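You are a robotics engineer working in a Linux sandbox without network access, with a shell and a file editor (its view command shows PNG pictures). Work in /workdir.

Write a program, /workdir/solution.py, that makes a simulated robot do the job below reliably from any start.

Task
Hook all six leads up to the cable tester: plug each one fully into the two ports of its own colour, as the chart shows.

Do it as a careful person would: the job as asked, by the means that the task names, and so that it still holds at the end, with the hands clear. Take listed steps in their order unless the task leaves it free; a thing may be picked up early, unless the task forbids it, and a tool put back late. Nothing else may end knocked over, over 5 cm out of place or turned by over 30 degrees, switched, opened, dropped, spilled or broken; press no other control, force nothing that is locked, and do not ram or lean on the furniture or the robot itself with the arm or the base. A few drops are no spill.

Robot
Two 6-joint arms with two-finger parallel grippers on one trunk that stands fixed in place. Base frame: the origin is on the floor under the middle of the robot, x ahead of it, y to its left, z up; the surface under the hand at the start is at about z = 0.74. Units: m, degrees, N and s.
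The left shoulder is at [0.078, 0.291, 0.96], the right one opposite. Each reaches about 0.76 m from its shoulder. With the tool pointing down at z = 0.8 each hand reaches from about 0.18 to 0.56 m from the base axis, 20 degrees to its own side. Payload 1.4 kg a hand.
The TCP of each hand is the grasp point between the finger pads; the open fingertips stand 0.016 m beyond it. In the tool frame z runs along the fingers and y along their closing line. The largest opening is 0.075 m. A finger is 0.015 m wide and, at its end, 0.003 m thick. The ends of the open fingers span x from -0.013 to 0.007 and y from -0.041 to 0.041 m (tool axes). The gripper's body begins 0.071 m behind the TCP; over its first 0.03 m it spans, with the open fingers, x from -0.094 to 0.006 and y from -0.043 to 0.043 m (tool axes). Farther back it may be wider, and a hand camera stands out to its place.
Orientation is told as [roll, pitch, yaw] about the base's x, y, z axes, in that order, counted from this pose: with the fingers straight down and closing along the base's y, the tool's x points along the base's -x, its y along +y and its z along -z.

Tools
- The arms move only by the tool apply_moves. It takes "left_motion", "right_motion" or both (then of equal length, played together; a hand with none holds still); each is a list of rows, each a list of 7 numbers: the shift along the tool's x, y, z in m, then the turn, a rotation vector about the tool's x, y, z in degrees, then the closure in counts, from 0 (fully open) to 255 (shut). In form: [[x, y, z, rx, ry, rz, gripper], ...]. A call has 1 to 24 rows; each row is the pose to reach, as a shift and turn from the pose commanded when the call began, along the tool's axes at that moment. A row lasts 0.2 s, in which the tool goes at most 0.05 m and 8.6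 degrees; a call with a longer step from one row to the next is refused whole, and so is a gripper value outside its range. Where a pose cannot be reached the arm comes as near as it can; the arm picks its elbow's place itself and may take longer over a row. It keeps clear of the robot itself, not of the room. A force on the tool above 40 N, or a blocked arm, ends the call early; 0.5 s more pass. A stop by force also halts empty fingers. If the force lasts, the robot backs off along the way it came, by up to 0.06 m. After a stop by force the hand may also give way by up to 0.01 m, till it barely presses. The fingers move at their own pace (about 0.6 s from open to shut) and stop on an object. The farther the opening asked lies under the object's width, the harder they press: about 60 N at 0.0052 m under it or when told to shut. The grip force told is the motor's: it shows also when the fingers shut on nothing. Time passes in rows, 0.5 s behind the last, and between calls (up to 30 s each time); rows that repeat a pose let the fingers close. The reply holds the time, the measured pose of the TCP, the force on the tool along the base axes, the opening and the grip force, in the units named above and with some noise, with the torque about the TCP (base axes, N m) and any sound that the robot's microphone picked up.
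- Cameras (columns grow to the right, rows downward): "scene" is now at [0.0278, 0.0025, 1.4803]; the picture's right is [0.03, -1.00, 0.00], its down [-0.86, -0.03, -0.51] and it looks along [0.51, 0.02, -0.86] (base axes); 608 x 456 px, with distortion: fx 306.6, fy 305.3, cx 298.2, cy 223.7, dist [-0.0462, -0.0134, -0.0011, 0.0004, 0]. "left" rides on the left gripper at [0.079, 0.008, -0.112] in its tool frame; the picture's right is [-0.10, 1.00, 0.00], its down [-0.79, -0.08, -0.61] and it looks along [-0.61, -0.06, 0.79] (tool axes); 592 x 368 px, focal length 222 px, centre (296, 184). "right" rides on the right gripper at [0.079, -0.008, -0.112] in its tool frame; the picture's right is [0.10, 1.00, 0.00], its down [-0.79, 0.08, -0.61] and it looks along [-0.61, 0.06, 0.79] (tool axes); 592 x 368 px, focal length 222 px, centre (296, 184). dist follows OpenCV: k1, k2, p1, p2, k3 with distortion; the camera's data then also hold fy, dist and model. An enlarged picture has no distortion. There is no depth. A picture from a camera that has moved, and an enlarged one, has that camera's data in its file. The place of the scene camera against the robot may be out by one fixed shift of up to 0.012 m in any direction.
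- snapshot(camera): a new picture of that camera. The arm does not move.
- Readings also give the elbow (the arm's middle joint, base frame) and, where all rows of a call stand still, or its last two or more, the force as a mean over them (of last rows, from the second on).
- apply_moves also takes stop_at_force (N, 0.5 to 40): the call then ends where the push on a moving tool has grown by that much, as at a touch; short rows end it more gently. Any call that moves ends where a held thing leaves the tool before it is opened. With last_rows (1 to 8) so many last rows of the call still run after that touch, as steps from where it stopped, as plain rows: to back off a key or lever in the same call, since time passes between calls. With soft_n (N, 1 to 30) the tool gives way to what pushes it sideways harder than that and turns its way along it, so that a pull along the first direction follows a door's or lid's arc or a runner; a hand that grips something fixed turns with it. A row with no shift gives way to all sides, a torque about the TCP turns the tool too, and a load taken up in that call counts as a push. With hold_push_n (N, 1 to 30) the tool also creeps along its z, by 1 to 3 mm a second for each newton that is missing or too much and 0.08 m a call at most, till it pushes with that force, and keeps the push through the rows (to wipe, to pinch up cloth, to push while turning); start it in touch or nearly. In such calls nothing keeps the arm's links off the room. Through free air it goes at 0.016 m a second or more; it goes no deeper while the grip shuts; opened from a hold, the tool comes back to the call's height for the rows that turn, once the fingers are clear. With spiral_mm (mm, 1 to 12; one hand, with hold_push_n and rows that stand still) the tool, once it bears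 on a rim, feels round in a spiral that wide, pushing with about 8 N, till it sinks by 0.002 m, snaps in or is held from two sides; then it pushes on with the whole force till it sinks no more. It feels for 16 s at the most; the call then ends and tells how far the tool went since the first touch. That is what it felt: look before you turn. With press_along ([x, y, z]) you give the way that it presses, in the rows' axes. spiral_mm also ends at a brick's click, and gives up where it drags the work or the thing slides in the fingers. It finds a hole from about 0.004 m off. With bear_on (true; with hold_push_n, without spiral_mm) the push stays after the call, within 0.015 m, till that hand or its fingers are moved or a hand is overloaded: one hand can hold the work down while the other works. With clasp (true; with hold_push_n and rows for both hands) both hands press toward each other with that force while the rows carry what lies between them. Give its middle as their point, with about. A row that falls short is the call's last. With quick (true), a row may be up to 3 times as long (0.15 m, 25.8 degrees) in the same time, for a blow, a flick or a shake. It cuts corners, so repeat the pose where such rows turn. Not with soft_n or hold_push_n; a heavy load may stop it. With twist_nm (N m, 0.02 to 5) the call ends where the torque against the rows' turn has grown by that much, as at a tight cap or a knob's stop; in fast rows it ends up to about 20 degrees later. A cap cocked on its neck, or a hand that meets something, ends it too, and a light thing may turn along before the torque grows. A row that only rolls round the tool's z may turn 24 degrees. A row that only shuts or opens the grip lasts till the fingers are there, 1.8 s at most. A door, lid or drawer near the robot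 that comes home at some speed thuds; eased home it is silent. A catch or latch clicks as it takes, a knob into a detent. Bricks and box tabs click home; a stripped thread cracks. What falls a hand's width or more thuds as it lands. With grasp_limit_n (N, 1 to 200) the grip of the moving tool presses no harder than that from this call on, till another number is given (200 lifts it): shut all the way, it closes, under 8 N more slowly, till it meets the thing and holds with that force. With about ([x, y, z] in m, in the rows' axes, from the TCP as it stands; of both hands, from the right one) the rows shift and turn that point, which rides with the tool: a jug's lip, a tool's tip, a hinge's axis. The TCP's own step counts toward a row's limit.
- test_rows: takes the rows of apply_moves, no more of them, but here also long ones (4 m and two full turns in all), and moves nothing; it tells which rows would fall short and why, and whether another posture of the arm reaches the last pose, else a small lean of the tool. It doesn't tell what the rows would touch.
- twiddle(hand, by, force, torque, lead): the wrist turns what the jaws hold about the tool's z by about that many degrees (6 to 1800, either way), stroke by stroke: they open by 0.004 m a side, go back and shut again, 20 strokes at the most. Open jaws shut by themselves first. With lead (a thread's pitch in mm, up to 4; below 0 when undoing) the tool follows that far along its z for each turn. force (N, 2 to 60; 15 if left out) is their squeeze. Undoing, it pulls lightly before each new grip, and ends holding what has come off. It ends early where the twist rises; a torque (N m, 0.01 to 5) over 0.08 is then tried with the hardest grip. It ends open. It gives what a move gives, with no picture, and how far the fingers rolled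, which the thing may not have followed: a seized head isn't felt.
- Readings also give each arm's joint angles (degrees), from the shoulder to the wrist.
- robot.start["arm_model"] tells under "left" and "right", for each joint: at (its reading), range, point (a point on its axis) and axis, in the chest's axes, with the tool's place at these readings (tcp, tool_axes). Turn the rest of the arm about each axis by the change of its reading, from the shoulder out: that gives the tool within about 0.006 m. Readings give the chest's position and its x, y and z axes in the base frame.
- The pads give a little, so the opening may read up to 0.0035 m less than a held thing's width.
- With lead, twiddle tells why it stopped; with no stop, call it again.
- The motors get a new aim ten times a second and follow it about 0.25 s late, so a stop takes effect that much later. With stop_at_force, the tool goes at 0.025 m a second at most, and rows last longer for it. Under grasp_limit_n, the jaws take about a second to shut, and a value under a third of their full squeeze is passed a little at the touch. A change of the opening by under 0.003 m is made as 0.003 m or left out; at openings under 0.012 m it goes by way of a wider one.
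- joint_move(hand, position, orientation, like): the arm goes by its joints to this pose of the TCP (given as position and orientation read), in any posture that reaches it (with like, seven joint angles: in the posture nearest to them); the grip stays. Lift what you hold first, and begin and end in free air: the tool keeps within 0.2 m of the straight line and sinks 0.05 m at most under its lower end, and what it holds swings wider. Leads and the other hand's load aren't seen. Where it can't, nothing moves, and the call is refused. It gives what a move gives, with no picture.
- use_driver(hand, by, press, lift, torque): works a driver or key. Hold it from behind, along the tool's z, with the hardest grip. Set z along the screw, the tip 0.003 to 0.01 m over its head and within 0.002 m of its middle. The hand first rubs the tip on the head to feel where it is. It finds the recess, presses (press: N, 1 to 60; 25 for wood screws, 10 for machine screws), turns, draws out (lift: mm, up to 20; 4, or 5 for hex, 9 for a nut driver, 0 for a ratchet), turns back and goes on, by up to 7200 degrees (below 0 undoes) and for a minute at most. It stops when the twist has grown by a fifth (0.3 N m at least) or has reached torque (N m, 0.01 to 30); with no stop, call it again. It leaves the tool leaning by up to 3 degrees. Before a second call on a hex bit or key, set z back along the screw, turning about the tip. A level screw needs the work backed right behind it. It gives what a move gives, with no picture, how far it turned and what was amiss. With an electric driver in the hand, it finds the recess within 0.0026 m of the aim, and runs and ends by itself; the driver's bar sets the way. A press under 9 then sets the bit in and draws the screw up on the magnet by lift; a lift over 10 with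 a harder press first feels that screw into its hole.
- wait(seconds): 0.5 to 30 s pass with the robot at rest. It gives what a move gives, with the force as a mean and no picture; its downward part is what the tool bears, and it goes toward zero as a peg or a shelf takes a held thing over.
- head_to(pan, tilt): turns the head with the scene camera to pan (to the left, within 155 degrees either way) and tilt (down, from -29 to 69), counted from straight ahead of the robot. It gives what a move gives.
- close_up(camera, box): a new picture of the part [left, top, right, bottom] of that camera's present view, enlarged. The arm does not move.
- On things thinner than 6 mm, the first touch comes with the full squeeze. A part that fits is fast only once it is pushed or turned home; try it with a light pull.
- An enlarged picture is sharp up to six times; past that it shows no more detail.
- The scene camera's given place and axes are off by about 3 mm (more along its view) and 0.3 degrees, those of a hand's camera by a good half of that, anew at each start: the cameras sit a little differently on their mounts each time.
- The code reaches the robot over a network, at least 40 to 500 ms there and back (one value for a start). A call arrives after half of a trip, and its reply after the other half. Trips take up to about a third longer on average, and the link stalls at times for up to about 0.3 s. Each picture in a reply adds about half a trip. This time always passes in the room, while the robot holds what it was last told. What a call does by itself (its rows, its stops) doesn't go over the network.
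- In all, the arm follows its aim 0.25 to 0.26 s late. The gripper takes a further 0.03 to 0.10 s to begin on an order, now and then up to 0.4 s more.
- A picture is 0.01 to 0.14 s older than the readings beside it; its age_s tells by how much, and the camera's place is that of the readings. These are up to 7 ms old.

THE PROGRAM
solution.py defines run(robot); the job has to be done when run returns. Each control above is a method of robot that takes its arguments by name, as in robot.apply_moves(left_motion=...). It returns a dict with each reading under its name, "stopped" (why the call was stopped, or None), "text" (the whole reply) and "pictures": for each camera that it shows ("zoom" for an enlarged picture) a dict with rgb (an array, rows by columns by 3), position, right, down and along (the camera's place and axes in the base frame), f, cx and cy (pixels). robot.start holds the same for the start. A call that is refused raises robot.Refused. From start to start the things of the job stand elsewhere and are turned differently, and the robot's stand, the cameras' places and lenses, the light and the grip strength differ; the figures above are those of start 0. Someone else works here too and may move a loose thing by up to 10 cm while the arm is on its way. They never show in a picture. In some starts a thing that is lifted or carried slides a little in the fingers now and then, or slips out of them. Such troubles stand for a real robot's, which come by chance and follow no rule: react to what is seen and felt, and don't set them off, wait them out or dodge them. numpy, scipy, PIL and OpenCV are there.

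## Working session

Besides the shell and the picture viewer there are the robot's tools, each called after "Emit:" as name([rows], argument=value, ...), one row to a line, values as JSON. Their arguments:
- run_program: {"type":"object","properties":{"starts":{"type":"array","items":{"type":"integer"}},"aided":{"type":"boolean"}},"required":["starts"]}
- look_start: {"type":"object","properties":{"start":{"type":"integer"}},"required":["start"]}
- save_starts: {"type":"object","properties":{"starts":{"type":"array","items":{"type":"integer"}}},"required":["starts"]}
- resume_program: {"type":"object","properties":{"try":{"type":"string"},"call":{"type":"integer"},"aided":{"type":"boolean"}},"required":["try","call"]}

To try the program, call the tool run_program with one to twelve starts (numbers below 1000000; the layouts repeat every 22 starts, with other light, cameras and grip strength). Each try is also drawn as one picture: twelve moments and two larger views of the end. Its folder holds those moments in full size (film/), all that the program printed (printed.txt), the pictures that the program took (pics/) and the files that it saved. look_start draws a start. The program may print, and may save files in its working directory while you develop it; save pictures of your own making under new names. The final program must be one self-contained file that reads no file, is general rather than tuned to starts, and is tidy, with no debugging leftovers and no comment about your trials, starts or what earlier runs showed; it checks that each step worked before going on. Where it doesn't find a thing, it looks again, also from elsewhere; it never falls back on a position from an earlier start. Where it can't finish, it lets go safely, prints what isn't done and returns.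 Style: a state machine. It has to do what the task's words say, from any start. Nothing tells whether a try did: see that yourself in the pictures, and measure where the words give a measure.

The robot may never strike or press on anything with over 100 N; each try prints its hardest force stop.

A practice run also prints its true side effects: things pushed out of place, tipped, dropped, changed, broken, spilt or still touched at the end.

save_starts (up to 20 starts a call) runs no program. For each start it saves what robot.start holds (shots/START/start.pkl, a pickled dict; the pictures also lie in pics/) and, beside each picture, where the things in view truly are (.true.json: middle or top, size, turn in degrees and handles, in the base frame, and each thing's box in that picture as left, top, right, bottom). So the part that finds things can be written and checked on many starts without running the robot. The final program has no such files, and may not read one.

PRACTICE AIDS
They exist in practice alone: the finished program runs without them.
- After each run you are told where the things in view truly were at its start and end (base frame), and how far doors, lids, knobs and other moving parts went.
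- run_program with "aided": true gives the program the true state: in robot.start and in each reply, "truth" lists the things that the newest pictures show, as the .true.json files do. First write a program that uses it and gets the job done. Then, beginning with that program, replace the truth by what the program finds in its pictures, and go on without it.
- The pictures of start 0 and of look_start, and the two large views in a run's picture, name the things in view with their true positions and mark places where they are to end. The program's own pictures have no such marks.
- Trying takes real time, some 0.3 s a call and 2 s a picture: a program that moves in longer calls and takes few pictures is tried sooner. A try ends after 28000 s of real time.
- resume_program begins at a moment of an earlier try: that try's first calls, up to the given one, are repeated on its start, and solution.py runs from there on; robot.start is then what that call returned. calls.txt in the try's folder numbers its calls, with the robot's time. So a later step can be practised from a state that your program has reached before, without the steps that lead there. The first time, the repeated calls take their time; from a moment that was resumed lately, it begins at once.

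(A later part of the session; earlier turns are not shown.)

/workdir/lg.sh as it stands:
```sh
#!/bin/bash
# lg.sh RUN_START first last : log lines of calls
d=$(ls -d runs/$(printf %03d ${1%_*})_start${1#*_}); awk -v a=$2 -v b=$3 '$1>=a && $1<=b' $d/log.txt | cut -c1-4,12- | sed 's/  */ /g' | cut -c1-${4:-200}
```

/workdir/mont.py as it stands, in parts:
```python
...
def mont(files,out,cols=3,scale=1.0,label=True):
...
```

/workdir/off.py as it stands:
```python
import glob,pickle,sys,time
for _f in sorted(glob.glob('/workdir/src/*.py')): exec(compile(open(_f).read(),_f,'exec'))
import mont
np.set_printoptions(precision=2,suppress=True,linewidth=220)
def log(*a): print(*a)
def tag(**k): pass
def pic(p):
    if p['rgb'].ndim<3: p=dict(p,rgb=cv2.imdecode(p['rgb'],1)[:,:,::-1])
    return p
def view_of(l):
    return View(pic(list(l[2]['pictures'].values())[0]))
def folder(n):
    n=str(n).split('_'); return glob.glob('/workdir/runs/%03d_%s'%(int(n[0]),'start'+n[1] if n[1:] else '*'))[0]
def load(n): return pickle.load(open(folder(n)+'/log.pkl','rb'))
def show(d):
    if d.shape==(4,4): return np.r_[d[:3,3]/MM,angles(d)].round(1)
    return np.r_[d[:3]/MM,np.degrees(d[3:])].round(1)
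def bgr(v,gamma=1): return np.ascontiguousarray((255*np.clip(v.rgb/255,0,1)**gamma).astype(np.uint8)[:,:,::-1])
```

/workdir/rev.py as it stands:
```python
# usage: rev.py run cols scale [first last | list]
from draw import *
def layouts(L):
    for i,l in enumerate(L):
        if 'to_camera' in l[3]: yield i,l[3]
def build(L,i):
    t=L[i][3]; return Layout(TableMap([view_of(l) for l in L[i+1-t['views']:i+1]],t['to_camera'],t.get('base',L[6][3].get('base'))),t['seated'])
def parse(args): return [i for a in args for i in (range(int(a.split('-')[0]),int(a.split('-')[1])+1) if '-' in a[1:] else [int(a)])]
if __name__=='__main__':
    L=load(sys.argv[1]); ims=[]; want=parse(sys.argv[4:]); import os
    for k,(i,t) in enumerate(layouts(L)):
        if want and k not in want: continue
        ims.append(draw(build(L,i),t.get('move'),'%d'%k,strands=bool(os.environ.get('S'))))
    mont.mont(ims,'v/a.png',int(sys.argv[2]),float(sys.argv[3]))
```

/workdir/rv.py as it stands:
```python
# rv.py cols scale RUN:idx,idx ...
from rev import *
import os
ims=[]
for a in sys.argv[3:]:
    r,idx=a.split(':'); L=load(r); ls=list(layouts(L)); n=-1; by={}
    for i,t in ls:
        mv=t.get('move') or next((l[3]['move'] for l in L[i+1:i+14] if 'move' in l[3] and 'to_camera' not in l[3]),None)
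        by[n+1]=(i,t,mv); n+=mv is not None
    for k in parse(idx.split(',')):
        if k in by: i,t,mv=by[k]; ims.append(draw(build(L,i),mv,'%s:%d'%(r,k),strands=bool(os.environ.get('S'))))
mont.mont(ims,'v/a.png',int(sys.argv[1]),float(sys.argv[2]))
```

```bash
cd /workdir && cat src/70_plan.py
```

```text
# --------------------------------------------------------------------------
# Choosing the next move. A "place" is a level pose on a plug or cable, with x
# toward the pin; a "stance" is the hand's pose in that frame.
# --------------------------------------------------------------------------

GRASP_BACK, GRASP_HEIGHT = 19 * MM, 2.5 * MM    # the pinch behind a body's front and over its underside
GRASP_ROOM = 16 * MM                            # how much wider than a thing the fingers open
SLACK_SPAN, TAUT_SPAN = 0.33, 0.42              # distances between the two plugs of a lead
LANDING = -0.045                                # where the pins of a hanging lead are set on the table
HALF_LEAD = int(CABLE_LENGTH / STRIDE / 2) + 2
# The bow that a hooked-up lead makes, from a port: x, and y toward its other port.
BOW = np.array([[0, 0], [-46, 0], [-68, 7], [-90, 26], [-120, 62], [-150, 105], [-200, 175]]) * MM
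# Fingers that come down askew turn a plug into line as they shut.
PLUGGING_STANCES = [pose(rotation=euler(yaw=yaw)) for yaw in (0, 12, -12, 24, -24, 32, -32, 40, -40)]
STANCES = PLUGGING_STANCES[:5] + [pose(euler(yaw=yaw) @ [-pitch / 8 * MM, 0, 0], euler(0, pitch, yaw))
                                  for yaw, pitch in ((0, 20), (0, 40), (180, 40), (180, 20), (180, 0))]
UPRIGHT_STANCES = [stance for stance in STANCES if angles(stance)[1] > 30]


def hanging(count):
    """The heights along a cable that comes out of a seated plug."""
    return np.interp(np.arange(count) * STRIDE, [0, 0.05, 0.2, 0.27, 0.42], [PORT_HEIGHT, 0.038, 0.015, 0.015, 0.038])


def bow_of(colour):
    return np.vstack([along_line(PORTS[colour, box][:2] + BOW * [1, -np.sign(middle)], STRIDE)
                      for box, middle in BOXES.items()])


def place_on(plug, kind):
    middle = apply(plug, [-GRASP_BACK, 0, 0])
    return level(middle, middle[2] - kind.height / 2 + GRASP_HEIGHT, heading(plug))


def places_along(line):
    ways = -np.gradient(line, axis=0)
    return np.array([level(point, 0.0, np.degrees(np.arctan2(way[1], way[0]))) for point, way in zip(line, ways)])


def slid(place, bearing, lengths):
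    """The place moved by each of these lengths in one direction."""
    return np.array([shifted(place, length * euler(yaw=bearing)[:, 0]) for length in lengths])


def extra_room(stance):
    """How much wider the fingers have to open when they come down far askew."""
    return 0.7 * MM * max(np.degrees(np.arcsin(abs(stance[0, 1]))) - 24.5, 0)


def hindrance(places, opening, nose, points):
    """From 0 to 1, how nearly things with these points get between the fingers or lie over the nose."""
    local = (np.vstack([points, [9, 9, 9]]) - places[:, None, :3, 3]) @ places[:, :3, :3]
    x, aside = local[..., 0], np.maximum(np.abs(local[..., 1]) - opening / 2, 0)
    caught = 1 - ramp(np.hypot(x, 1.5 * aside), 3 * MM, 16 * MM)
    overhead = (local[..., 2] > 10 * MM) & (x > 0) & (x < nose) & (aside == 0)
    return np.maximum(caught, 0.4 * overhead).max(1)


def nearest(points, others):
    """Each point's distance from the nearest of the others, seen from above."""
    others = np.vstack([np.reshape(others, (-1, 2)), [9, 9]])
    return np.linalg.norm(points[:, None, :2] - others, axis=2).min(1)


class End:
    """A loose end of a lead: the box it belongs in, its plug's pose if seen, and its cable from there."""

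    def __init__(self, colour, box, plug, cable):
        self.colour, self.box, self.plug, self.cable = colour, box, plug, cable[:HALF_LEAD]
        self.name, self.mate_name = (colour, box), (colour, other_box(box))
        self.kind, self.port, self.outward = PLUGS[colour], PORTS[colour, box], np.sign(BOXES[box])
        self.opening, self.nose = self.kind.width + GRASP_ROOM, GRASP_BACK + self.kind.pin
        self.place = None if plug is None else place_on(plug, self.kind)
        self.point = cable[0] if plug is None else self.place[:2, 3]
        self.distance = abs(self.point[1] - self.port[1])
        self.strand = np.c_[self.cable, np.full(len(self.cable), 3 * MM)]
        if plug is not None:
            body = patch(np.linspace(-self.kind.length, 4 * MM, 8), np.array([-0.4, 0.4]) * self.kind.width)
            self.strand = np.vstack([self.strand, apply(plug, body)])

    def room_inside(self, points):
        """How far points lie from the mate's port toward this end's own."""
        return (points[..., 1] - PORTS[self.mate_name][1]) * self.outward

    def hindrance(self, points):
        return hindrance(self.place[None], self.opening, self.nose, points)[0]


class Move:
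    """An arm takes an end at a place and plugs it in, or lifts, slides, tugs or peels it to a spot."""

    def __init__(self, way, end, arm, stance, place, spot=None, length=0.0):
        self.way, self.end, self.arm, self.stance, self.place, self.spot = way, end, arm, stance, place, spot
        self.length = length        # how far a peeled lead hangs down
        self.by_cable = way in ("tug", "peel")
        self.opening = GRASP_ROOM if self.by_cable else end.opening + extra_room(stance)


class Layout:
    """The loose ends and everything in their way, as one survey of the table shows them."""

    def __init__(self, table, seated):
        self.table, self.seated = table, seated
        self.ends, self.strands, self.cables = {}, {}, {}
        self.blocks = np.array([BEHIND_BOXES, *map(box_block, BOXES), *(plug_block(*name) for name in seated)])
        for colour in COLOURS:
            self.read_lead(colour)
        self.strands.update({name: end.strand for name, end in self.ends.items()})

    def read_lead(self, colour):
        table, tail = self.table, PLUGS[colour].tail
        filled = [box for box in BOXES if (colour, box) in self.seated]
        empty = [box for box in BOXES if box not in filled]
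        found = table.plugs(colour, filled)[:len(empty)] if empty else []
        plugs, cables = [plug for plug, _ in found], [cable for _, cable in found]
        for box in filled:
            port = PORTS[colour, box]
            cables.append(table.trace(colour, table.along_sight(port + tail, MAP_HEIGHT), 180))
            near = cables[-1][:HALF_LEAD if empty else None]
            strand = table.along_sight(np.c_[near, np.full(len(near), MAP_HEIGHT)], hanging(len(near)))
            self.strands[colour, box] = np.vstack([np.linspace(port, port + tail, 9), strand])
        self.cables[colour] = [cable[:HALF_LEAD + 4] for cable in cables]
        if len(cables) == 1 and len(cables[0]) > HALF_LEAD:
            cables.insert(len(plugs), cables[0][::-1])
            plugs.append(None)
        if len(plugs) == 2:
            # The plug from which the cable runs anticlockwise goes to the left box, which leaves no loop.
            ring = np.vstack([cables[0][:HALF_LEAD], cables[1][:HALF_LEAD][::-1]])
            if cv2.contourArea(ring.astype(np.float32), oriented=True) < 0:
                empty.reverse()
        for box, plug, cable in zip(empty, plugs, cables):
            self.ends[colour, box] = End(colour, box, plug, cable)

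    def others(self, end, but=()):
        """Points along all the other ends of leads."""
        return np.vstack([np.zeros((0, 3))] + [points for name, points in self.strands.items()
                                               if name != end.name and name not in but])

    def clearance(self, pinch, opening):
        """The hand's distance from the boxes and from the seated plugs."""
        points = apply(pinch, hand_points(opening))[:, None]
        return np.linalg.norm(points - np.clip(points, self.blocks[:, 0], self.blocks[:, 1]), axis=2).min()

    def neighbours(self, end):
        return [other for other in self.ends.values() if other.colour != end.colour]

    def covered_by(self, end):
        """How many loose plugs would lie under this lead once it is hooked up."""
        bow = np.insert(bow_of(end.colour), 2, PORT_HEIGHT, axis=1)
        return sum(other.hindrance(bow) for other in self.neighbours(end) if other.plug is not None)

    def crossings(self, lower, upper):
        """The points at which one lead lies under another."""
        return np.vstack([np.zeros((0, 2))] + [self.table.crossings(lower, cable, [upper])
                                               for cable in self.cables[lower]])

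    def is_pinned(self, end):
        """Whether this end's cable first meets one of the other loose leads from below."""
        cable = np.vstack([end.cable, self.strands.get(end.mate_name, end.strand)[HALF_LEAD::-1, :2]])

        def first(crossings):
            return np.min(np.flatnonzero(nearest(cable, crossings) < 8 * MM), initial=len(cable))

        return any(first(self.crossings(end.colour, colour)) < first(self.crossings(colour, end.colour))
                   for colour in {other.colour for other in self.neighbours(end)})

    def journey(self, colour):
        """How far to the left a lead has to go to lie between its ports."""
        return np.mean([PORTS[colour, box][1] for box in BOXES]) - np.mean([cable[0, 1] for cable in self.cables[colour]])

    def needs_peeling(self, end):
        """Of two linked leads that go the same way, one with round plugs is peeled, else the outer one."""
        def rank(colour):
            return PLUGS[colour].is_round, abs(self.journey(colour))

        return any(rank(end.colour) > rank(colour) and self.journey(end.colour) * self.journey(colour) > 0
                   and len(self.crossings(end.colour, colour)) and len(self.crossings(colour, end.colour))
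                   for colour in {other.colour for other in self.neighbours(end)})

    def passes_loose_plugs(self, end, goal):
        return any((other.point[1] - end.point[1]) * (other.point[1] - goal[1]) < 0 for other in self.neighbours(end))

    def retreat(self, end):
        """How far a plug has to be drawn back before it can be lifted without hooking a cable."""
        x, y, z = apply(inv(end.place), self.others(end)).T
        overhead = (z > 10 * MM) & (x > 0) & (np.abs(y) < end.opening / 2)
        return np.max(end.nose + 0.02 - x[overhead], initial=0.012)


class Planner:
    """Picks the move that gets on with the job and least disturbs the leads that are still loose."""

    def __init__(self, layout, arms, setbacks):
        self.layout, self.arms, self.setbacks = layout, arms, setbacks

    def best_move(self, peeled):
        layout, ends = self.layout, self.layout.ends.values()
        grips = {end.name: self.free_grips(end) for end in ends}
        peels = {end.colour: self.peel(end) for end in ends if end.outward > 0 and end.mate_name in layout.ends
                 and peeled.count(end.colour) < 3 and layout.needs_peeling(end)}
        costs = {end.name: 0.9 if peels.get(end.colour) else self.cost(end, not grips[end.name]) for end in ends}
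        ranked = sorted(ends, key=lambda end: costs[end.name])
        log("  ranks", " ".join("%s-%s%s %.1f" % (e.colour[:3], e.box[0], "" if grips[e.name] else "!", costs[e.name]) for e in ranked))
        return next(filter(None, (peels.get(end.colour) or self.move_for(end, grips[end.name]) for end in ranked)), None)

    # -- Which end is next

    def must_make_way(self, end):
        """Whether this end lies where its mate, which is nearer its port, would have to cross it."""
        mate = self.layout.ends.get(end.mate_name)
        return mate is not None and mate.distance < end.distance and end.room_inside(end.point) < 0.028

    def cost(self, end, stuck):
        """First the plugs near their ports, then their mates from the middle out, then the outlying leads."""
        layout, mate = self.layout, self.layout.ends.get(end.mate_name)
        cost = 0.5 * len(self.setbacks[end.name])
        if mate is None:
            return (cost + 1 + 6 * abs(PORTS[end.mate_name][1]) + 1.5 * layout.is_pinned(end)
                    + 0.2 * layout.covered_by(end) + 0.5 * stuck)
        near, far = sorted((end, mate), key=lambda either: either.distance)
        first = far if self.must_make_way(far) else near
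        outlying = ramp(-far.room_inside(far.point), 0.02, 0.07)
        if stuck:
            return cost + 0.8 + 4.2 * outlying + (end is not first) * (1 - outlying)
        return cost + near.distance + abs(end.point[1]) + 5.5 * outlying + 6 * (end is not first)

    # -- How the hand can take it

    def can_stand(self, arm, pinch, opening):
        return self.layout.clearance(pinch, opening) > 3 * MM and arm.reaches(pinch)

    def grips(self, place, opening, stances=STANCES):
        """The arms and stances in which a place can be taken, the plainest first."""
        arms = sorted(self.arms, key=lambda arm: -arm.outward * (place[1, 3] - arm.base[1, 3]))
        return [(arm, stance) for stance in stances for arm in arms if self.can_stand(arm, place @ stance, opening)]

    def tries_at(self, end, point):
        """How often taking this end at this point has come to nothing."""
        return sum(np.linalg.norm(point - tried) < 0.012 for tried in self.setbacks[end.name])

    def free_grips(self, end):
        if end.plug is None or self.tries_at(end, end.point) > 1 or end.hindrance(self.layout.others(end)) > 0.8:
            return []
        return self.grips(end.place, end.opening)

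    def plugging_grips(self, end, place):
        home = pose(end.port - [GRASP_BACK - 8 * MM, 0, 5 * MM])
        arms = sorted(self.arms, key=lambda arm: -arm.outward * (end.port[1] - arm.base[1, 3]))
        arms = [arm for arm in arms if arm.reaches(home)]
        return ((arm, stance) for stance in PLUGGING_STANCES for arm in arms
                if self.can_stand(arm, place @ stance, end.opening + extra_room(stance)))

    # -- Where it goes

    def move_for(self, end, grips):
        if not grips:
            blocker = self.blocker(end)
            return blocker and self.drag(blocker) or self.drag(end)
        if self.must_make_way(end):
            return self.lift(end, grips) or self.plug(end) or self.drag(end)
        return self.plug(end) or self.lift(end, grips) or self.drag(end)

    def blocker(self, end):
        """Another loose plug that keeps the fingers off this one and can itself be taken."""
        for other in self.layout.ends.values():
            if (other is not end and end.plug is not None and np.linalg.norm(other.point - end.point) < 0.08
                    and len(self.setbacks[other.name]) <= len(self.setbacks[end.name])
                    and end.hindrance(other.strand) > 0.8 and self.free_grips(other)):
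                return other
        return None

    def anchor(self, end):
        mate = self.layout.ends.get(end.mate_name)
        return PORTS[end.mate_name][:2] if mate is None else mate.point

    def plug(self, end):
        grip = next(self.plugging_grips(end, end.place), None)
        if grip is None or np.linalg.norm(self.anchor(end) - end.port[:2]) > TAUT_SPAN:
            return None
        return Move("plug", end, *grip, end.place)

    def reseat(self, name, gap):
        """Pushes home a plug that hangs part way out of its port."""
        end = End(*name, pose(PORTS[name] - [gap, 0, 0]), np.zeros((0, 2)))
        grip = next(self.plugging_grips(end, end.place), None)
        return grip and Move("reseat", end, *grip, end.place)

    def resting_turns(self, end, points):
        """By how many degrees the springy cable turns a plug outward that is laid on each of these points."""
        chords = points - self.anchor(end)
        bends = np.arcsin(np.minimum(np.linalg.norm(chords, axis=1) / (CABLE_LENGTH + 0.06), 1))
        return np.clip(0.7 * np.degrees(bends - np.arcsin(unit(chords)[:, 0])), -20, 70)

    def resting_spots(self, end):
        """Places for a plug between its ports."""
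        points = patch(np.arange(-0.26, -0.055, 0.015), span(0.36, 0.012))[:, :2]
        chords = points - self.anchor(end)
        points = points[(end.room_inside(points) > 0.045) & (np.linalg.norm(chords, axis=1) < SLACK_SPAN)
                        & (chords[:, 1] * end.outward > 0.04) & (points[:, 0] + end.nose < -0.012)]
        return np.reshape([level(point, GRASP_HEIGHT, end.outward * turn)
                           for point, turn in zip(points, self.resting_turns(end, points))], (-1, 4, 4))

    def recoil(self, end, spot):
        """Where a plug may end up that is laid on a spot; a loop in its cable turns it farther than usual."""
        beyond = end.outward * heading(end.place) - self.resting_turns(end, end.point[None])[0]
        turn = end.outward * np.clip(beyond, 0, 40) * (end.mate_name in self.layout.seated)
        return shifted(spot, [0, -0.03 * end.outward, 0]) @ pose(rotation=euler(yaw=turn))

    def lift(self, end, grips, start=None):
        """Lays a plug on a free spot, if possible one from which an arm can take it to its port."""
        spots, others = self.resting_spots(end), self.layout.others(end)
        points = spots[:, :2, 3]
        costs = 4 * np.linalg.norm(points - (end.point if start is None else start), axis=1)
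        costs += 2 * (nearest(points, self.setbacks[end.name] + [end.point]) < 0.02)
        for ahead, weight in ((0, 2), (0.015, 1), (-0.015, 1), (-0.04, 0.6)):
            costs += weight * hindrance(spots @ pose([ahead, 0, 0]), end.opening + 8 * MM, end.nose, others)
        for crossing in self.layout.table.crossings(end.colour, end.cable, set(COLOURS) - {end.colour})[:1]:
            costs += 6 * ramp(unit(points - crossing) @ unit(crossing - end.point), 0.1, 0.6)
        costs += [1.5 * self.layout.passes_loose_plugs(end, point) for point in points]
        shortening = np.linalg.norm(end.point - end.cable[-1]) - np.linalg.norm(points - end.cable[-1], axis=1)
        costs += 8 * np.maximum(shortening - 0.05, 0)
        best, least = None, 7.0
        for _ in range(min(40, len(spots))):
            spot, cost = spots[np.argmin(costs)], costs.min()
            if cost >= least:
                break
            grip = next((grip for grip in grips if self.can_stand(grip[0], spot @ grip[1], end.opening + 6 * MM)), None)
            onward = next(self.plugging_grips(end, self.recoil(end, spot)), None) if grip else None
            if onward:
                cost += 100 * extra_room(onward[1])
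            elif grip:
                cost += 1.2 if self.must_make_way(end) else 2 + 6 * abs(spot[1, 3] - end.port[1])
                costs += (np.abs(points[:, 1] - spot[1, 3]) < 0.015) * 0.3
            if grip and cost < least:
                best, least = Move("lift", end, *grip, end.place, spot), cost
            costs += (np.linalg.norm(points - spot[:2, 3], axis=1) < 0.02) * 9
        return best

    def rolled(self, move):
        """A pose of the hand that tips a flat plug, held on its side, most of the way over; None if there is no room."""
        turn = 58 * (-1) ** len(self.setbacks[move.end.name])
        pinches = (at_height(place, 9 * MM) @ pose(rotation=euler(roll)) @ move.stance
                   for place in slid(move.place, heading(move.place) + 180, (0.005, 0.02, 0.04, 0.06))
                   for roll in (turn, -turn))
        return next((pinch for pinch in pinches if self.can_stand(move.arm, pinch, move.opening)), None)

    def peel(self, first):
        """Takes a lead as near its bend as it lies free, to lay it out in the freest lane near by."""
        ends = first, self.layout.ends[first.mate_name]
        others = self.layout.others(first, but=[first.mate_name])
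        lanes = span(0.38, 0.01)
        costs = 7 * np.abs(lanes - np.mean([end.point[1] for end in ends]))
        for xs, weight in ((np.arange(-0.16, -0.02, 0.02), 2), (np.arange(-0.3, -0.16, 0.02), 0.5)):
            room = nearest(patch(xs, lanes), others[:, :2]).reshape(len(xs), -1).min(0)
            costs += weight * (1 - ramp(room, 0, 0.1))
        takes = []
        for end in ends:
            places = places_along(end.cable)
            lengths = CABLE_LENGTH / 2 + np.abs(CABLE_LENGTH / 2 - STRIDE * np.arange(len(places)))
            takes += [(length + 0.15 * blocked, end, place, length - end.kind.tail[0] + end.kind.pin)
                      for length, blocked, place in zip(lengths, hindrance(places, GRASP_ROOM, 0, others), places)
                      if blocked < 0.5 and length < 0.75 * CABLE_LENGTH and not self.tries_at(end, place[:2, 3])]
        for _, end, place, length in sorted(takes, key=lambda take: take[0]):
            for arm, stance in self.grips(place, GRASP_ROOM, UPRIGHT_STANCES):
                for x in np.arange(LANDING + 0.03 - length, -0.2, 0.01):
                    spot = level([x, lanes[np.argmin(costs)]], 0.0, 90 * end.outward)
                    if self.can_stand(arm, spot @ stance, GRASP_ROOM):
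                        return Move("peel", end, arm, stance, place, spot, length)
        return None

    def awkwardness(self, end, places):
        """How hard the plug would be to take at each of these places."""
        x, y = places[:, :2, 3].T
        return (1.5 * hindrance(places, end.opening + 0.015, end.nose, self.layout.others(end))
                + 1.5 * ramp(x, -0.09, -0.03) + ramp(-x, 0.2, 0.28) + ramp(np.abs(y), 0.36, 0.5))

    def drag(self, end):
        """Draws a plug that cannot be lifted as it lies into the open, by its body or by its cable."""
        others, lengths, choices = self.layout.others(end), np.arange(12) * 0.01, []
        loose = self.layout.others(end, but=self.layout.seated)
        takes = [("tug", GRASP_ROOM, 2 * i, place) for i, place in enumerate(places_along(end.cable)[::2]) if i]
        takes += [] if end.plug is None else [("slide", end.opening, 0, end.place)]
        for way, opening, index, place in takes:
            options = []
            for turn in span(150, 30) if way == "slide" else span(60, 30):
                spots = results = slid(place, heading(place) + 180 + turn, lengths)
                blocked = hindrance(spots, opening, 0, others)
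                if way == "slide":
                    costs = 0.5 * blocked[0] + 25 * np.maximum.accumulate(blocked) * np.maximum(lengths - 0.035, 0)
                    costs[2:] += 1.2 * np.maximum.accumulate(hindrance(spots[2:], opening, 0, loose))
                else:
                    trail = np.vstack([end.point, end.cable[1:index], spots[:, :2, 3]])
                    results = places_along(along_line(trail, 0.01))[:len(lengths)]
                    costs = 3 * blocked[0] + 0.25 * np.cumsum(np.maximum.accumulate(blocked)) + abs(turn) / 200
                costs += self.awkwardness(end, results) + 3 * np.abs(lengths - 0.05)
                options.append((costs[3:].min(), spots[3 + np.argmin(costs[3:])]))
            handicap = 4 * index * STRIDE + 0.8 * self.tries_at(end, place[:2, 3])
            choices += [(cost + handicap, way, opening, index, place, spot) for cost, spot in options]
        grips = {}
        for cost, way, opening, index, place, spot in sorted(choices, key=lambda choice: choice[0]):
            if index not in grips:
                grips[index] = self.grips(place, opening + 4 * MM)
            for arm, stance in grips[index]:
                if self.can_stand(arm, spot @ stance, opening + 4 * MM):
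                    log("  drag cost", cost, index)
                    return Move(way, end, arm, stance, place, spot)
        return None
```

```bash
cd /workdir && ./lg.sh 26_16 480 690 170 | grep -v -E "press to|miss|look |settle" | head -90
```

```text
 484 ranks yel-R 3.4 bla-S! 5.0 bla-R 12.0
 484 ===== 18 yellow RETURN right PLUG [-79.5 0.6 -55.5] [-0. 0.] 
 490 sight [-11.4 -3.5 3.2 -0.2 1.7 1.1] 0.32
 490 sight raised [-10.8 -3.4 2.6 -3.6 16.7 0.1] 0.52
 490 sight raised [ -6.3 -10.2 12.2 4.2 -5.6 -12.1] 0.11
 490 sight raised [ -8.7 -12.7 25. 0. -0. 0. ] 0.00
 490 FAILED in take_plug
 495 ranks yel-R 3.9 bla-S! 5.0 bla-R 12.0
 495 ===== 19 yellow RETURN right PLUG [-79.5 0.6 -55.5] [-0. 0.] 
 500 sight [-13.7 -4. 1.8 0. 1.7 -0.8] 0.23
 500 sight raised [-8.7 -3.7 -0.5 -0. 14.4 -0. ] 0.47
 500 sight raised [ -0.9 -6.1 13.4 -6.4 -10.3 -4.8] 0.14
 500 sight raised [-12.9 -9. 21.8 -0.7 -13.3 -13.7] 0.06
 500 FAILED in take_plug
 505 ranks yel-R! 4.9 bla-S! 5.0 bla-R 12.0
 505 drag cost 1.57 16
 505 ===== 20 yellow RETURN left TUG [-116.8 95.4 -63.5] [-0. 0.] [-130.2 122.2 -63.5]
 511 >> ["stopped in row 6 (left hand): the force on the tool changed by as much as was asked; the commanded pose now lies on the row's line, as far along as the tool got
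 512 >> ["stopped in row 4 (left hand): the force on the tool changed by as much as was asked; the commanded pose now lies on the row's line, as far along as the tool got
 513 shut [ 2.9 -2. 5.8 -0.7 -1. -0.4] width 0.00 12.00
 514 FAILED in take_cable
 521 ranks bla-S! 5.0 yel-R! 5.4 bla-R 12.0
 521 drag cost 0.28 8
 521 ===== 21 black SEND right TUG [-141.4 -248.1 -15.5] [ 0. -24.] [-228.1 -224. -15.5]
 527 >> ["stopped in row 4 (right hand): the force on the tool changed by as much as was asked; the commanded pose now lies on the row's line, as far along as the tool go
 528 shut [-1.3 -2.9 1.9 -0.8 0.7 -0. ] width 1.00 21.00
 537 ranks yel-R! 5.4 bla-S 6.4 bla-R 12.0
 537 drag cost 1.82 0
 537 ===== 22 yellow RETURN left SLIDE [-84.4 -1.5 -61.5] [-0. 0.] [-83.6 28.5 -61.5]
 543 sight [-3.2 1. 0.8 -0. 1.5 17.5] 0.38
 543 sight raised [-6.1 -4.2 1.5 0.7 3.3 6. ] 0.20
 543 sight raised [-4.2 -3.6 14. 0.5 -7.3 -4.7] 0.06
 543 sight raised [ -7.3 -13.4 25. -0. 0. 0. ] 0.00
 546 shut [ 6. 0.8 3.1 -0. -0.6 0.1] width 10.40 12.00
 554 ranks yel-R 5.4 bla-S 6.4 bla-R 12.0
 554 ===== 23 yellow RETURN right PLUG [-70.3 31.2 -60. ] [-0. 24.] 
 560 sight [ 2.2 3.1 1.3 0.1 -0.4 -18.3] 0.23
 560 sight raised [-4.3 -2.1 2.5 -4.9 11.3 -8.2] 0.38
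 560 sight raised [-7. -2.5 2.9 0.3 30.3 1.3] 0.44
 560 sight raised [ -6.6 -15.3 21.1 -6. -6.8 -8.2] 0.10
 560 FAILED in take_plug
 565 ranks yel-R 5.9 bla-S 6.4 bla-R 12.0
 565 ===== 24 yellow RETURN right PLUG [-70.3 31.2 -60. ] [-0. 24.] 
 571 sight [ -5.3 6.2 -0.5 -0. 1.1 -16. ] 0.20
 571 sight raised [-0.4 -0.7 0.4 -7.5 10.2 -8.7] 0.44
 571 sight raised [-6.4 -2.2 2.6 6.1 28.9 1.6] 0.49
 571 sight raised [-14.2 -12.4 27.7 -2.2 -8.9 6.9] 0.14
 571 FAILED in take_plug
 576 ranks bla-S 6.4 yel-R! 6.9 bla-R 12.0
 576 ===== 25 black SEND right LIFT [-159.3 -258.2 -37. ] [-0. 0.] [-230. -48. 43.8]
 581 sight [ 2.6 0.8 -1.7 0.3 -0.9 0. ] 0.95
 584 shut [-0.6 -0.2 -1.6 -0. 0.1 0.3] width 20.00 21.00
 595 ranks bla-R 0.5 bla-S 6.7 yel-R! 6.9
 595 ===== 26 black RETURN right PLUG [ -88.9 -315.7 -17. ] [-0. 0.] 
 600 sight [ 0.5 1.3 -1.6 0.3 -1.3 3.4] 1.00
 603 shut [ 0.3 0.1 -0. 0.1 0.2 -0.3] width 20.00 21.00
 606 gauge [17.5 -0. 4.1 0. -1.4 -0.2] change [-1.2 0.1 0. ] 0.74
 606 clearance 6.73
 616 >> ['heard: snap']
 626 ranks bla-S 2.4 yel-R! 6.9
 626 ===== 27 black SEND left PLUG [-232.7 -45.1 60. ] [ 0. -12.] 
 631 sight [ 1.3 -1.5 -1.9 -0.2 -0.7 0.9] 0.82
 634 shut [ 0.5 -0.7 0. -0.5 -0.1 0.1] width 20.30 21.00
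 637 gauge [16.5 0. 4.3 0.5 -0.6 0.2] change [-2.2 0.6 0.1] 0.75
 637 clearance 6.30
 647 >> ['heard: snap']
 657 ranks yel-R! 6.9
 657 drag cost 1.66 0
 657 ===== 28 yellow RETURN left SLIDE [-68.5 28. -60. ] [-0. 0.] [-94.5 13. -60. ]
 662 sight [ 4.3 -10.8 0.8 0. 0.3 -15.4] 0.19
 662 sight raised [ -3.4 -0.1 -0.4 -12.8 25. 16.1] 0.72
 662 sight raised [-9. -3.9 2.2 1.1 26. 0.6] 0.18
 662 sight raised [ -7.1 -14.2 25. -0. 0. -0. ] 0.00
 665 shut [ 2.2 0.8 0.5 0.3 -0.5 0.2] width 10.40 12.00
 673 ranks yel-R 6.9
 673 ===== 29 yellow RETURN right PLUG [-84.1 18.7 -65.5] [-0. 12.] 
 678 sight [ -0.4 -0.5 -0.3 0. 1. -19.3] 0.34
 678 sight raised [ 0.8 1.2 -1.7 15.8 22.1 8.5] 0.81
 678 sight raised [ 1.9 -1.7 14.9 5.9 -10.6 6.4] 0.25
 678 sight raised [ -7.2 -8. 23.9 4.8 -22.8 -1.3] 0.17
 681 shut [ 1.2 1.9 -1.5 0.4 -0.1 0.6] width 10.50 12.00
 684 gauge [18.8 0.2 3.8 -0.1 0.9 0.4] change [ 1.7 -1. 1. ] 0.69
 684 clearance 9.93
 690 >> ['heard: snap']
```

```bash
cd /workdir && ./lg.sh 26_20 560 700 170 | grep -v -E "press to|miss|look |settle" | head -70
```

```text
 563 >> ['heard: snap']
 577 tester [552.6 -1.2 756.7 -0.1 0.5 0.2] 438
 577 gap black RETURN -0.50 0.81
 577 gap black SEND -0.49 0.75
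 577 gap blue RETURN -0.99 0.81
 577 gap blue SEND -0.50 0.75
 577 gap green RETURN -1.00 0.82
 577 gap green SEND -0.99 0.82
 577 gap red RETURN 2.02 0.83
 577 gap red SEND 3.01 0.27
 577 gap white RETURN -0.49 0.85
 577 gap white SEND -1.00 0.91
 577 gap yellow RETURN -1.50 0.82
 577 gap yellow SEND -0.49 0.82
 581 tester [552.1 -2. 756.9 -0.1 0.3 0.2] 441
 581 gap black RETURN -0.50 0.74
 581 gap black SEND 0.01 0.76
 581 gap blue RETURN -0.49 0.81
 581 gap blue SEND -0.50 0.75
 581 gap green RETURN -1.00 0.84
 581 gap green SEND -1.00 0.84
 581 gap red RETURN 2.02 0.81
 581 gap red SEND 3.02 0.26
 581 gap white RETURN -0.99 0.83
 581 gap white SEND -1.00 0.89
 581 gap yellow RETURN -0.99 0.83
 581 gap yellow SEND -0.49 0.81
 585 tester [552.4 -0.9 756.3 -0. 0.4 0.2] 435
 585 gap black RETURN -0.50 0.74
 585 gap black SEND -0.49 0.77
 585 gap blue RETURN -0.50 0.82
 585 gap blue SEND -0.50 0.75
 585 gap green RETURN -1.49 0.81
 585 gap green SEND -1.49 0.79
 585 gap red RETURN 2.02 0.84
 585 gap red SEND 3.01 0.27
 585 gap white RETURN -0.99 0.84
 585 gap white SEND -0.50 0.90
 585 gap yellow RETURN -1.00 0.81
 585 gap yellow SEND -0.99 0.83
 588 ranks red-S! 2.9
 588 drag cost 5.20 2
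 588 ===== 20 red SEND left TUG [-56.3 159.9 70. ] [20. 0.] [-95.6 153. 70. ]
 594 >> ["stopped in row 8 (left hand): the force on the tool changed by as much as was asked; the commanded pose now lies on the row's line, as far along as the tool got
 595 >> ["stopped in row 7 (left hand): the force on the tool changed by as much as was asked; the commanded pose now lies on the row's line, as far along as the tool got
 596 shut [ 2.6 9.5 10.1 2.4 -1.8 0.3] width 0.00 18.00
 597 FAILED in take_cable
 604 ranks red-S! 3.4
 604 drag cost 5.10 10
 604 ===== 21 red SEND left TUG [-73.6 111.1 56. ] [-0. 0.] [-90.3 86.2 56. ]
 611 shut [ 6.5 0.1 5.2 0.3 -2.2 -0.3] width 0.00 18.00
 612 FAILED in take_cable
 619 ranks red-S! 3.9
 619 drag cost 5.42 14
 619 ===== 22 red SEND left TUG [-90.7 103.1 52. ] [-0. 0.] [-109.2 79.4 52. ]
 625 >> ["stopped in row 7 (left hand): the force on the tool changed by as much as was asked; the commanded pose now lies on the row's line, as far along as the tool got
 627 shut [ 1.7 3.1 4. 1. -0.6 -0.5] width 1.70 18.00
 636 ranks red-S! 4.4
 636 drag cost 1.78 2
 636 ===== 23 red SEND left TUG [-73.1 162.3 68. ] [-0. 0.] [-96.8 143.8 68. ]
 643 shut [ 1.6 -0.6 2.6 -0.2 -0.8 -0.1] width 1.90 18.00
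 645 >> ['heard: pop']
 656 tester [552.6 -1.2 756.8 -0.1 0.3 0.2] 447
 656 gap black RETURN -0.50 0.79
 656 gap black SEND 0.50 0.78
 656 gap blue RETURN -1.00 0.81
 656 gap blue SEND -0.49 0.72
 656 gap green RETURN -1.00 0.83
 656 gap green SEND -0.99 0.79
 656 gap red RETURN 2.02 0.80
```

```bash
cd /workdir && for d in runs/026_* runs/025_*; do echo -n "$d: "; grep " gap red" $d/log.txt | tail -2 | awk '{printf "%s %s %s | ", $5,$6,$7}'; echo; done; cat src/60_head.py; ./lg.sh 26_20 656 720 170 | grep -v -E "press to|miss|look |settle|gap (bl|gr|wh|ye)"; python3 rv.py 3 0.8 26_20:20,26_20:23,26_20:24
```

```text
runs/026_start11: RETURN 0.50 0.86 | SEND -0.00 0.81 | 
runs/026_start12: RETURN 0.52 0.84 | SEND 0.52 0.62 | 
runs/026_start13: RETURN -0.49 0.72 | SEND -0.50 0.76 | 
runs/026_start14: RETURN -0.00 0.87 | SEND -0.00 0.83 | 
runs/026_start15: RETURN 0.01 0.80 | SEND -0.00 0.82 | 
runs/026_start16: RETURN -0.00 0.85 | SEND 0.01 0.81 | 
runs/026_start17: RETURN 0.01 0.86 | SEND -0.00 0.80 | 
runs/026_start18: RETURN 1.00 0.83 | SEND 0.52 0.52 | 
runs/026_start19: RETURN -0.00 0.87 | SEND 0.01 0.81 | 
runs/026_start20: RETURN 2.02 0.82 | SEND -0.00 0.81 | 
runs/026_start21: RETURN 0.01 0.79 | SEND 0.01 0.80 | 
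runs/025_start220002: RETURN 0.01 0.83 | SEND 0.01 0.85 | 
runs/025_start44: RETURN 0.01 0.77 | SEND 0.01 0.82 | 
runs/025_start45: RETURN 0.50 0.87 | SEND 0.52 0.64 | 
runs/025_start46: RETURN 0.01 0.81 | SEND 0.01 0.84 | 
runs/025_start47: RETURN -0.00 0.81 | SEND -0.49 0.74 | 
runs/025_start48: RETURN 0.01 0.80 | SEND 0.01 0.80 | 
runs/025_start49: RETURN 0.01 0.87 | SEND 0.01 0.81 | 
runs/025_start50: RETURN 0.50 0.83 | SEND 0.01 0.80 | 
runs/025_start51: RETURN 1.52 0.63 | SEND 0.01 0.83 | 
runs/025_start52: RETURN -0.00 0.82 | SEND -0.00 0.80 | 
runs/025_start53: RETURN 0.50 0.84 | SEND 2.01 0.80 | 
runs/025_start54: RETURN 0.01 0.79 | SEND 0.02 0.70 | 
class Head:
    """The scene camera, tied to the world frame by the ports that it sees."""

    def __init__(self, link):
        self.link = link
        self.view = self.fronts = self.base = None

    def find_tester(self, pan, tilt):
        self.link.call("head_to", pan=pan, tilt=tilt)
        view = self.link.snapshot("scene")
        guess = pose([0.55, 0.0, TABLE_HEIGHT])
        for grid in (pose_grid([span(0.2, 0.01), span(0.36, 0.012), 0], [0, 0, span(12, 4)]),
                     pose_grid([span(0.024, 0.003), span(0.015, 0.003), 0], [0, 0, span(5, 0.5)])):
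            guess = (guess @ grid)[best_panel_pose(view, inv(view.read) @ guess @ grid)]
        to_camera = inv(view.read) @ guess
        zooms = [self.link.close_up("scene", view.box_around(view.project(apply(to_camera, [0, y, 0.045])), 4.2))
                 for y in BOXES.values()]
        tester, _, agreeing = fit_edges(zooms, PORT_OUTLINE.find, lambda p: inv(view.read) @ p, guess, guess,
                                        spread(15, [0.4, 0.3, 3]), (12, 7, 4, 2))
        log("tester", show(tester), len(agreeing))
        tag(base=inv(tester))
        if min((agreeing[:, 1] > 0).sum(), (agreeing[:, 1] < 0).sum()) < 120:
            return False
        self.view, self.fronts, self.base = view, dict(zip(BOXES, zooms)), inv(tester)
        return True

    def survey(self, wide=False):
        """Maps the table before the ports from close-ups, or if wide all of it that the map holds."""
        to_camera = inv(self.base @ self.view.read)
        spots = patch([-0.06, -0.26], [-0.42, -0.14, 0.14, 0.42]) if wide else patch([-0.15], [-0.3, 0, 0.3])
        views = [self.link.close_up("scene", self.view.box_around(pixel, self.view.size[0] / self.view.focal[0] * 1.5))
                 for pixel in self.view.project(apply(to_camera, spots))]
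        tag(to_camera=to_camera, views=len(views), base=self.base)
        return TableMap(views, to_camera, self.base)

    def plug_gap(self, colour, box):
        """How far a plug stands off its port in the newest look at the tester; infinite if none is there."""
        grid = pose_grid([np.arange(-PLUGS[colour].pin, 3 * MM, 0.5 * MM), span(MM, 0.5 * MM), 0], [0, 0, span(3, 1.5)])
        plug, score = Silhouette(colour).search(self.fronts[box], inv(self.base @ self.view.read),
                                                pose(PORTS[colour, box]), grid)
        log("   gap", colour, box, -plug[0, 3] / MM, score)
        return -plug[0, 3] if score > 0.38 else np.inf


 656 tester [552.6 -1.2 756.8 -0.1 0.3 0.2] 447
 656 gap red RETURN 2.02 0.80
 659 ranks red-S 4.4
 659 ===== 24 red SEND left PLUG [-67.7 276. 33. ] [-0. 0.] 
 664 sight [ 0.3 -0.4 -1.2 -0.3 5.2 -0. ] 0.88
 667 shut [ 0.1 -1. -0.5 -0.1 -0.4 -0.4] width 17.00 18.00
 670 gauge [16.3 0.1 4.7 -0.1 0.2 0.3] change [-2.3 0.8 -0.1] 0.64
 670 clearance 6.76
 682 >> ['heard: snap']
 696 tester [552.5 -1.2 756.8 -0.1 0.3 0.2] 438
 696 gap red RETURN 2.02 0.82
 696 gap red SEND -0.00 0.81
 696 FINISHEDTraceback (most recent call last):
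  File "/workdir/rv.py", line 6, in <module>
    r,idx=a.split(':'); L=load(r); ls=list(layouts(L)); n=-1; by={}
    ^^^^^
ValueError: too many values to unpack (expected 2)
```

```bash
cd /workdir && cat rv.py replay.py t31.py; python3 rv.py 3 0.8 26_20:20,23,24
```

```text
# rv.py cols scale RUN:idx,idx ...
from rev import *
import os
ims=[]
for a in sys.argv[3:]:
    r,idx=a.split(':'); L=load(r); ls=list(layouts(L)); n=-1; by={}
    for i,t in ls:
        mv=t.get('move') or next((l[3]['move'] for l in L[i+1:i+14] if 'move' in l[3] and 'to_camera' not in l[3]),None)
        by[n+1]=(i,t,mv); n+=mv is not None
    for k in parse(idx.split(',')):
        if k in by: i,t,mv=by[k]; ims.append(draw(build(L,i),mv,'%s:%d'%(r,k),strands=bool(os.environ.get('S'))))
mont.mont(ims,'v/a.png',int(sys.argv[1]),float(sys.argv[2]))
# replays a logged run through its own solution.py, so that hooks can watch it
import pickle,sys,types,cv2,numpy as np,glob,os
def replay(run,hook=None):
    from off import folder,pic
    d=folder(run); L=pickle.load(open(d+'/log.pkl','rb'))
    def full(r): return dict(r,pictures={c:pic(p) for c,p in r['pictures'].items()})
    class R:
        start=full(L[0][2]); i=0
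        class Refused(Exception): pass
        def __getattr__(s,n):
            def f(**k):
                s.i+=1
                if L[s.i][0]!=n: raise SystemExit('diverged at %d'%s.i)
                return full(L[s.i][2])
            return f
    g={}; exec(compile(open(d+'/solution.py').read(),'sol','exec'),g); r=R()
    g['log']=lambda *a:None; g['tag']=lambda **k:None
    if hook: hook(g,r)
    try: g['_main'](r)
    except BaseException as e: print('end',repr(e))
    return g
from off import *
ims=[]
for a in sys.argv[1:]:
    r,idx=a.split(':'); L=load(r)
    for i in map(int,idx.split(',')):
        im=bgr(view_of(L[i]),.7); im=np.ascontiguousarray(im[::-1,::-1][:,100:-100]); cv2.putText(im,r+' '+str(i),(4,22),0,.7,(0,255,255),2); ims.append(im)
mont.mont(ims,'v/a.png',6,.7)
```

View /workdir/v/a.png

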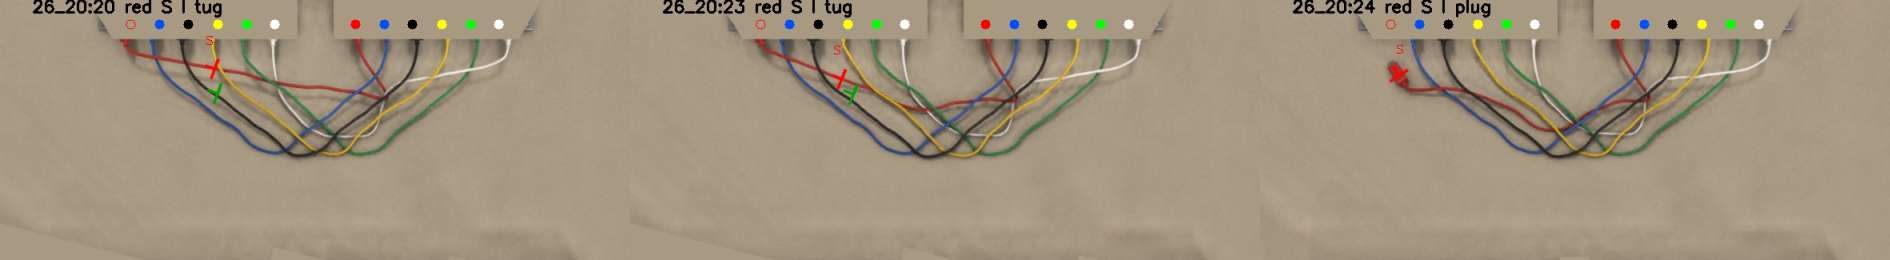

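```bash
cd /workdir && cat off.py mont.py && cat > t34.py <<'E'
# t34.py cols scale RUN:idx,.. : raw pictures of calls
from off import *
ims=[]
for a in sys.argv[3:]:
    r,idx=a.split(':'); L=load(r)
    for i in map(int,idx.split(',')):
        im=np.ascontiguousarray(bgr(view_of(L[i]),.7)); cv2.putText(im,r+' '+str(i),(4,22),0,.7,(0,255,255),2); ims.append(im)
mont.mont(ims,'v/b.png',int(sys.argv[1]),float(sys.argv[2]))
E
python3 t34.py 2 1 26_20:576,577,695,696
```

```text
import glob,pickle,sys,time
for _f in sorted(glob.glob('/workdir/src/*.py')): exec(compile(open(_f).read(),_f,'exec'))
import mont
np.set_printoptions(precision=2,suppress=True,linewidth=220)
def log(*a): print(*a)
def tag(**k): pass
def pic(p):
    if p['rgb'].ndim<3: p=dict(p,rgb=cv2.imdecode(p['rgb'],1)[:,:,::-1])
    return p
def view_of(l):
    return View(pic(list(l[2]['pictures'].values())[0]))
def folder(n):
    n=str(n).split('_'); return glob.glob('/workdir/runs/%03d_%s'%(int(n[0]),'start'+n[1] if n[1:] else '*'))[0]
def load(n): return pickle.load(open(folder(n)+'/log.pkl','rb'))
def show(d):
    if d.shape==(4,4): return np.r_[d[:3,3]/MM,angles(d)].round(1)
    return np.r_[d[:3]/MM,np.degrees(d[3:])].round(1)
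def bgr(v,gamma=1): return np.ascontiguousarray((255*np.clip(v.rgb/255,0,1)**gamma).astype(np.uint8)[:,:,::-1])
import sys,cv2,numpy as np,glob,os
def mont(files,out,cols=3,scale=1.0,label=True):
    ims=[cv2.imread(f) if isinstance(f,str) else f for f in files]
    ims=[cv2.resize(i,None,fx=scale,fy=scale,interpolation=cv2.INTER_AREA if scale<1 else cv2.INTER_CUBIC) for i in ims]
    h=max(i.shape[0] for i in ims); w=max(i.shape[1] for i in ims)
    rows=(len(ims)+cols-1)//cols
    M=np.zeros((rows*h,cols*w,3),np.uint8)
    for k,i in enumerate(ims):
        r,c=divmod(k,cols)
        M[r*h:r*h+i.shape[0],c*w:c*w+i.shape[1]]=i
        if label and isinstance(files[k],str): cv2.putText(M,os.path.basename(files[k])[:-4],(c*w+3,r*h+14),0,0.45,(0,255,255),1)
    cv2.imwrite(out,M)
if __name__=='__main__':
    mont(sys.argv[4:],sys.argv[1],int(sys.argv[2]),float(sys.argv[3]))
def plot(x,ys,w=400,h=300,line=False):
    im=np.full((h,w,3),255,np.uint8); ys=np.atleast_2d(ys); x=np.asarray(x,float)
    x0,x1,y0,y1=x.min(),x.max(),ys.min(),ys.max()
    X=lambda a:int(20+(a-x0)/(x1-x0+1e-9)*(w-40)); Y=lambda a:int(h-20-(a-y0)/(y1-y0+1e-9)*(h-40))
    cv2.line(im,(X(0),0),(X(0),h),(200,)*3); cv2.line(im,(0,Y(0)),(w,Y(0)),(200,)*3)
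    for y,c in zip(ys,[(200,0,0),(0,150,0),(0,0,220),(0,150,200),(150,0,150),(0,0,0)]):
        for i,(a,b) in enumerate(zip(x,y)):
            cv2.circle(im,(X(a),Y(b)),2,c,-1)
            if line and i: cv2.line(im,(X(x[i-1]),Y(y[i-1])),(X(a),Y(b)),c)
    cv2.putText(im,'x %.3g..%.3g y %.3g..%.3g'%(x0,x1,y0,y1),(5,12),0,.42,(0,0,0)); cv2.rectangle(im,(0,0),(w-1,h-1),(0,0,0))
    return im
```

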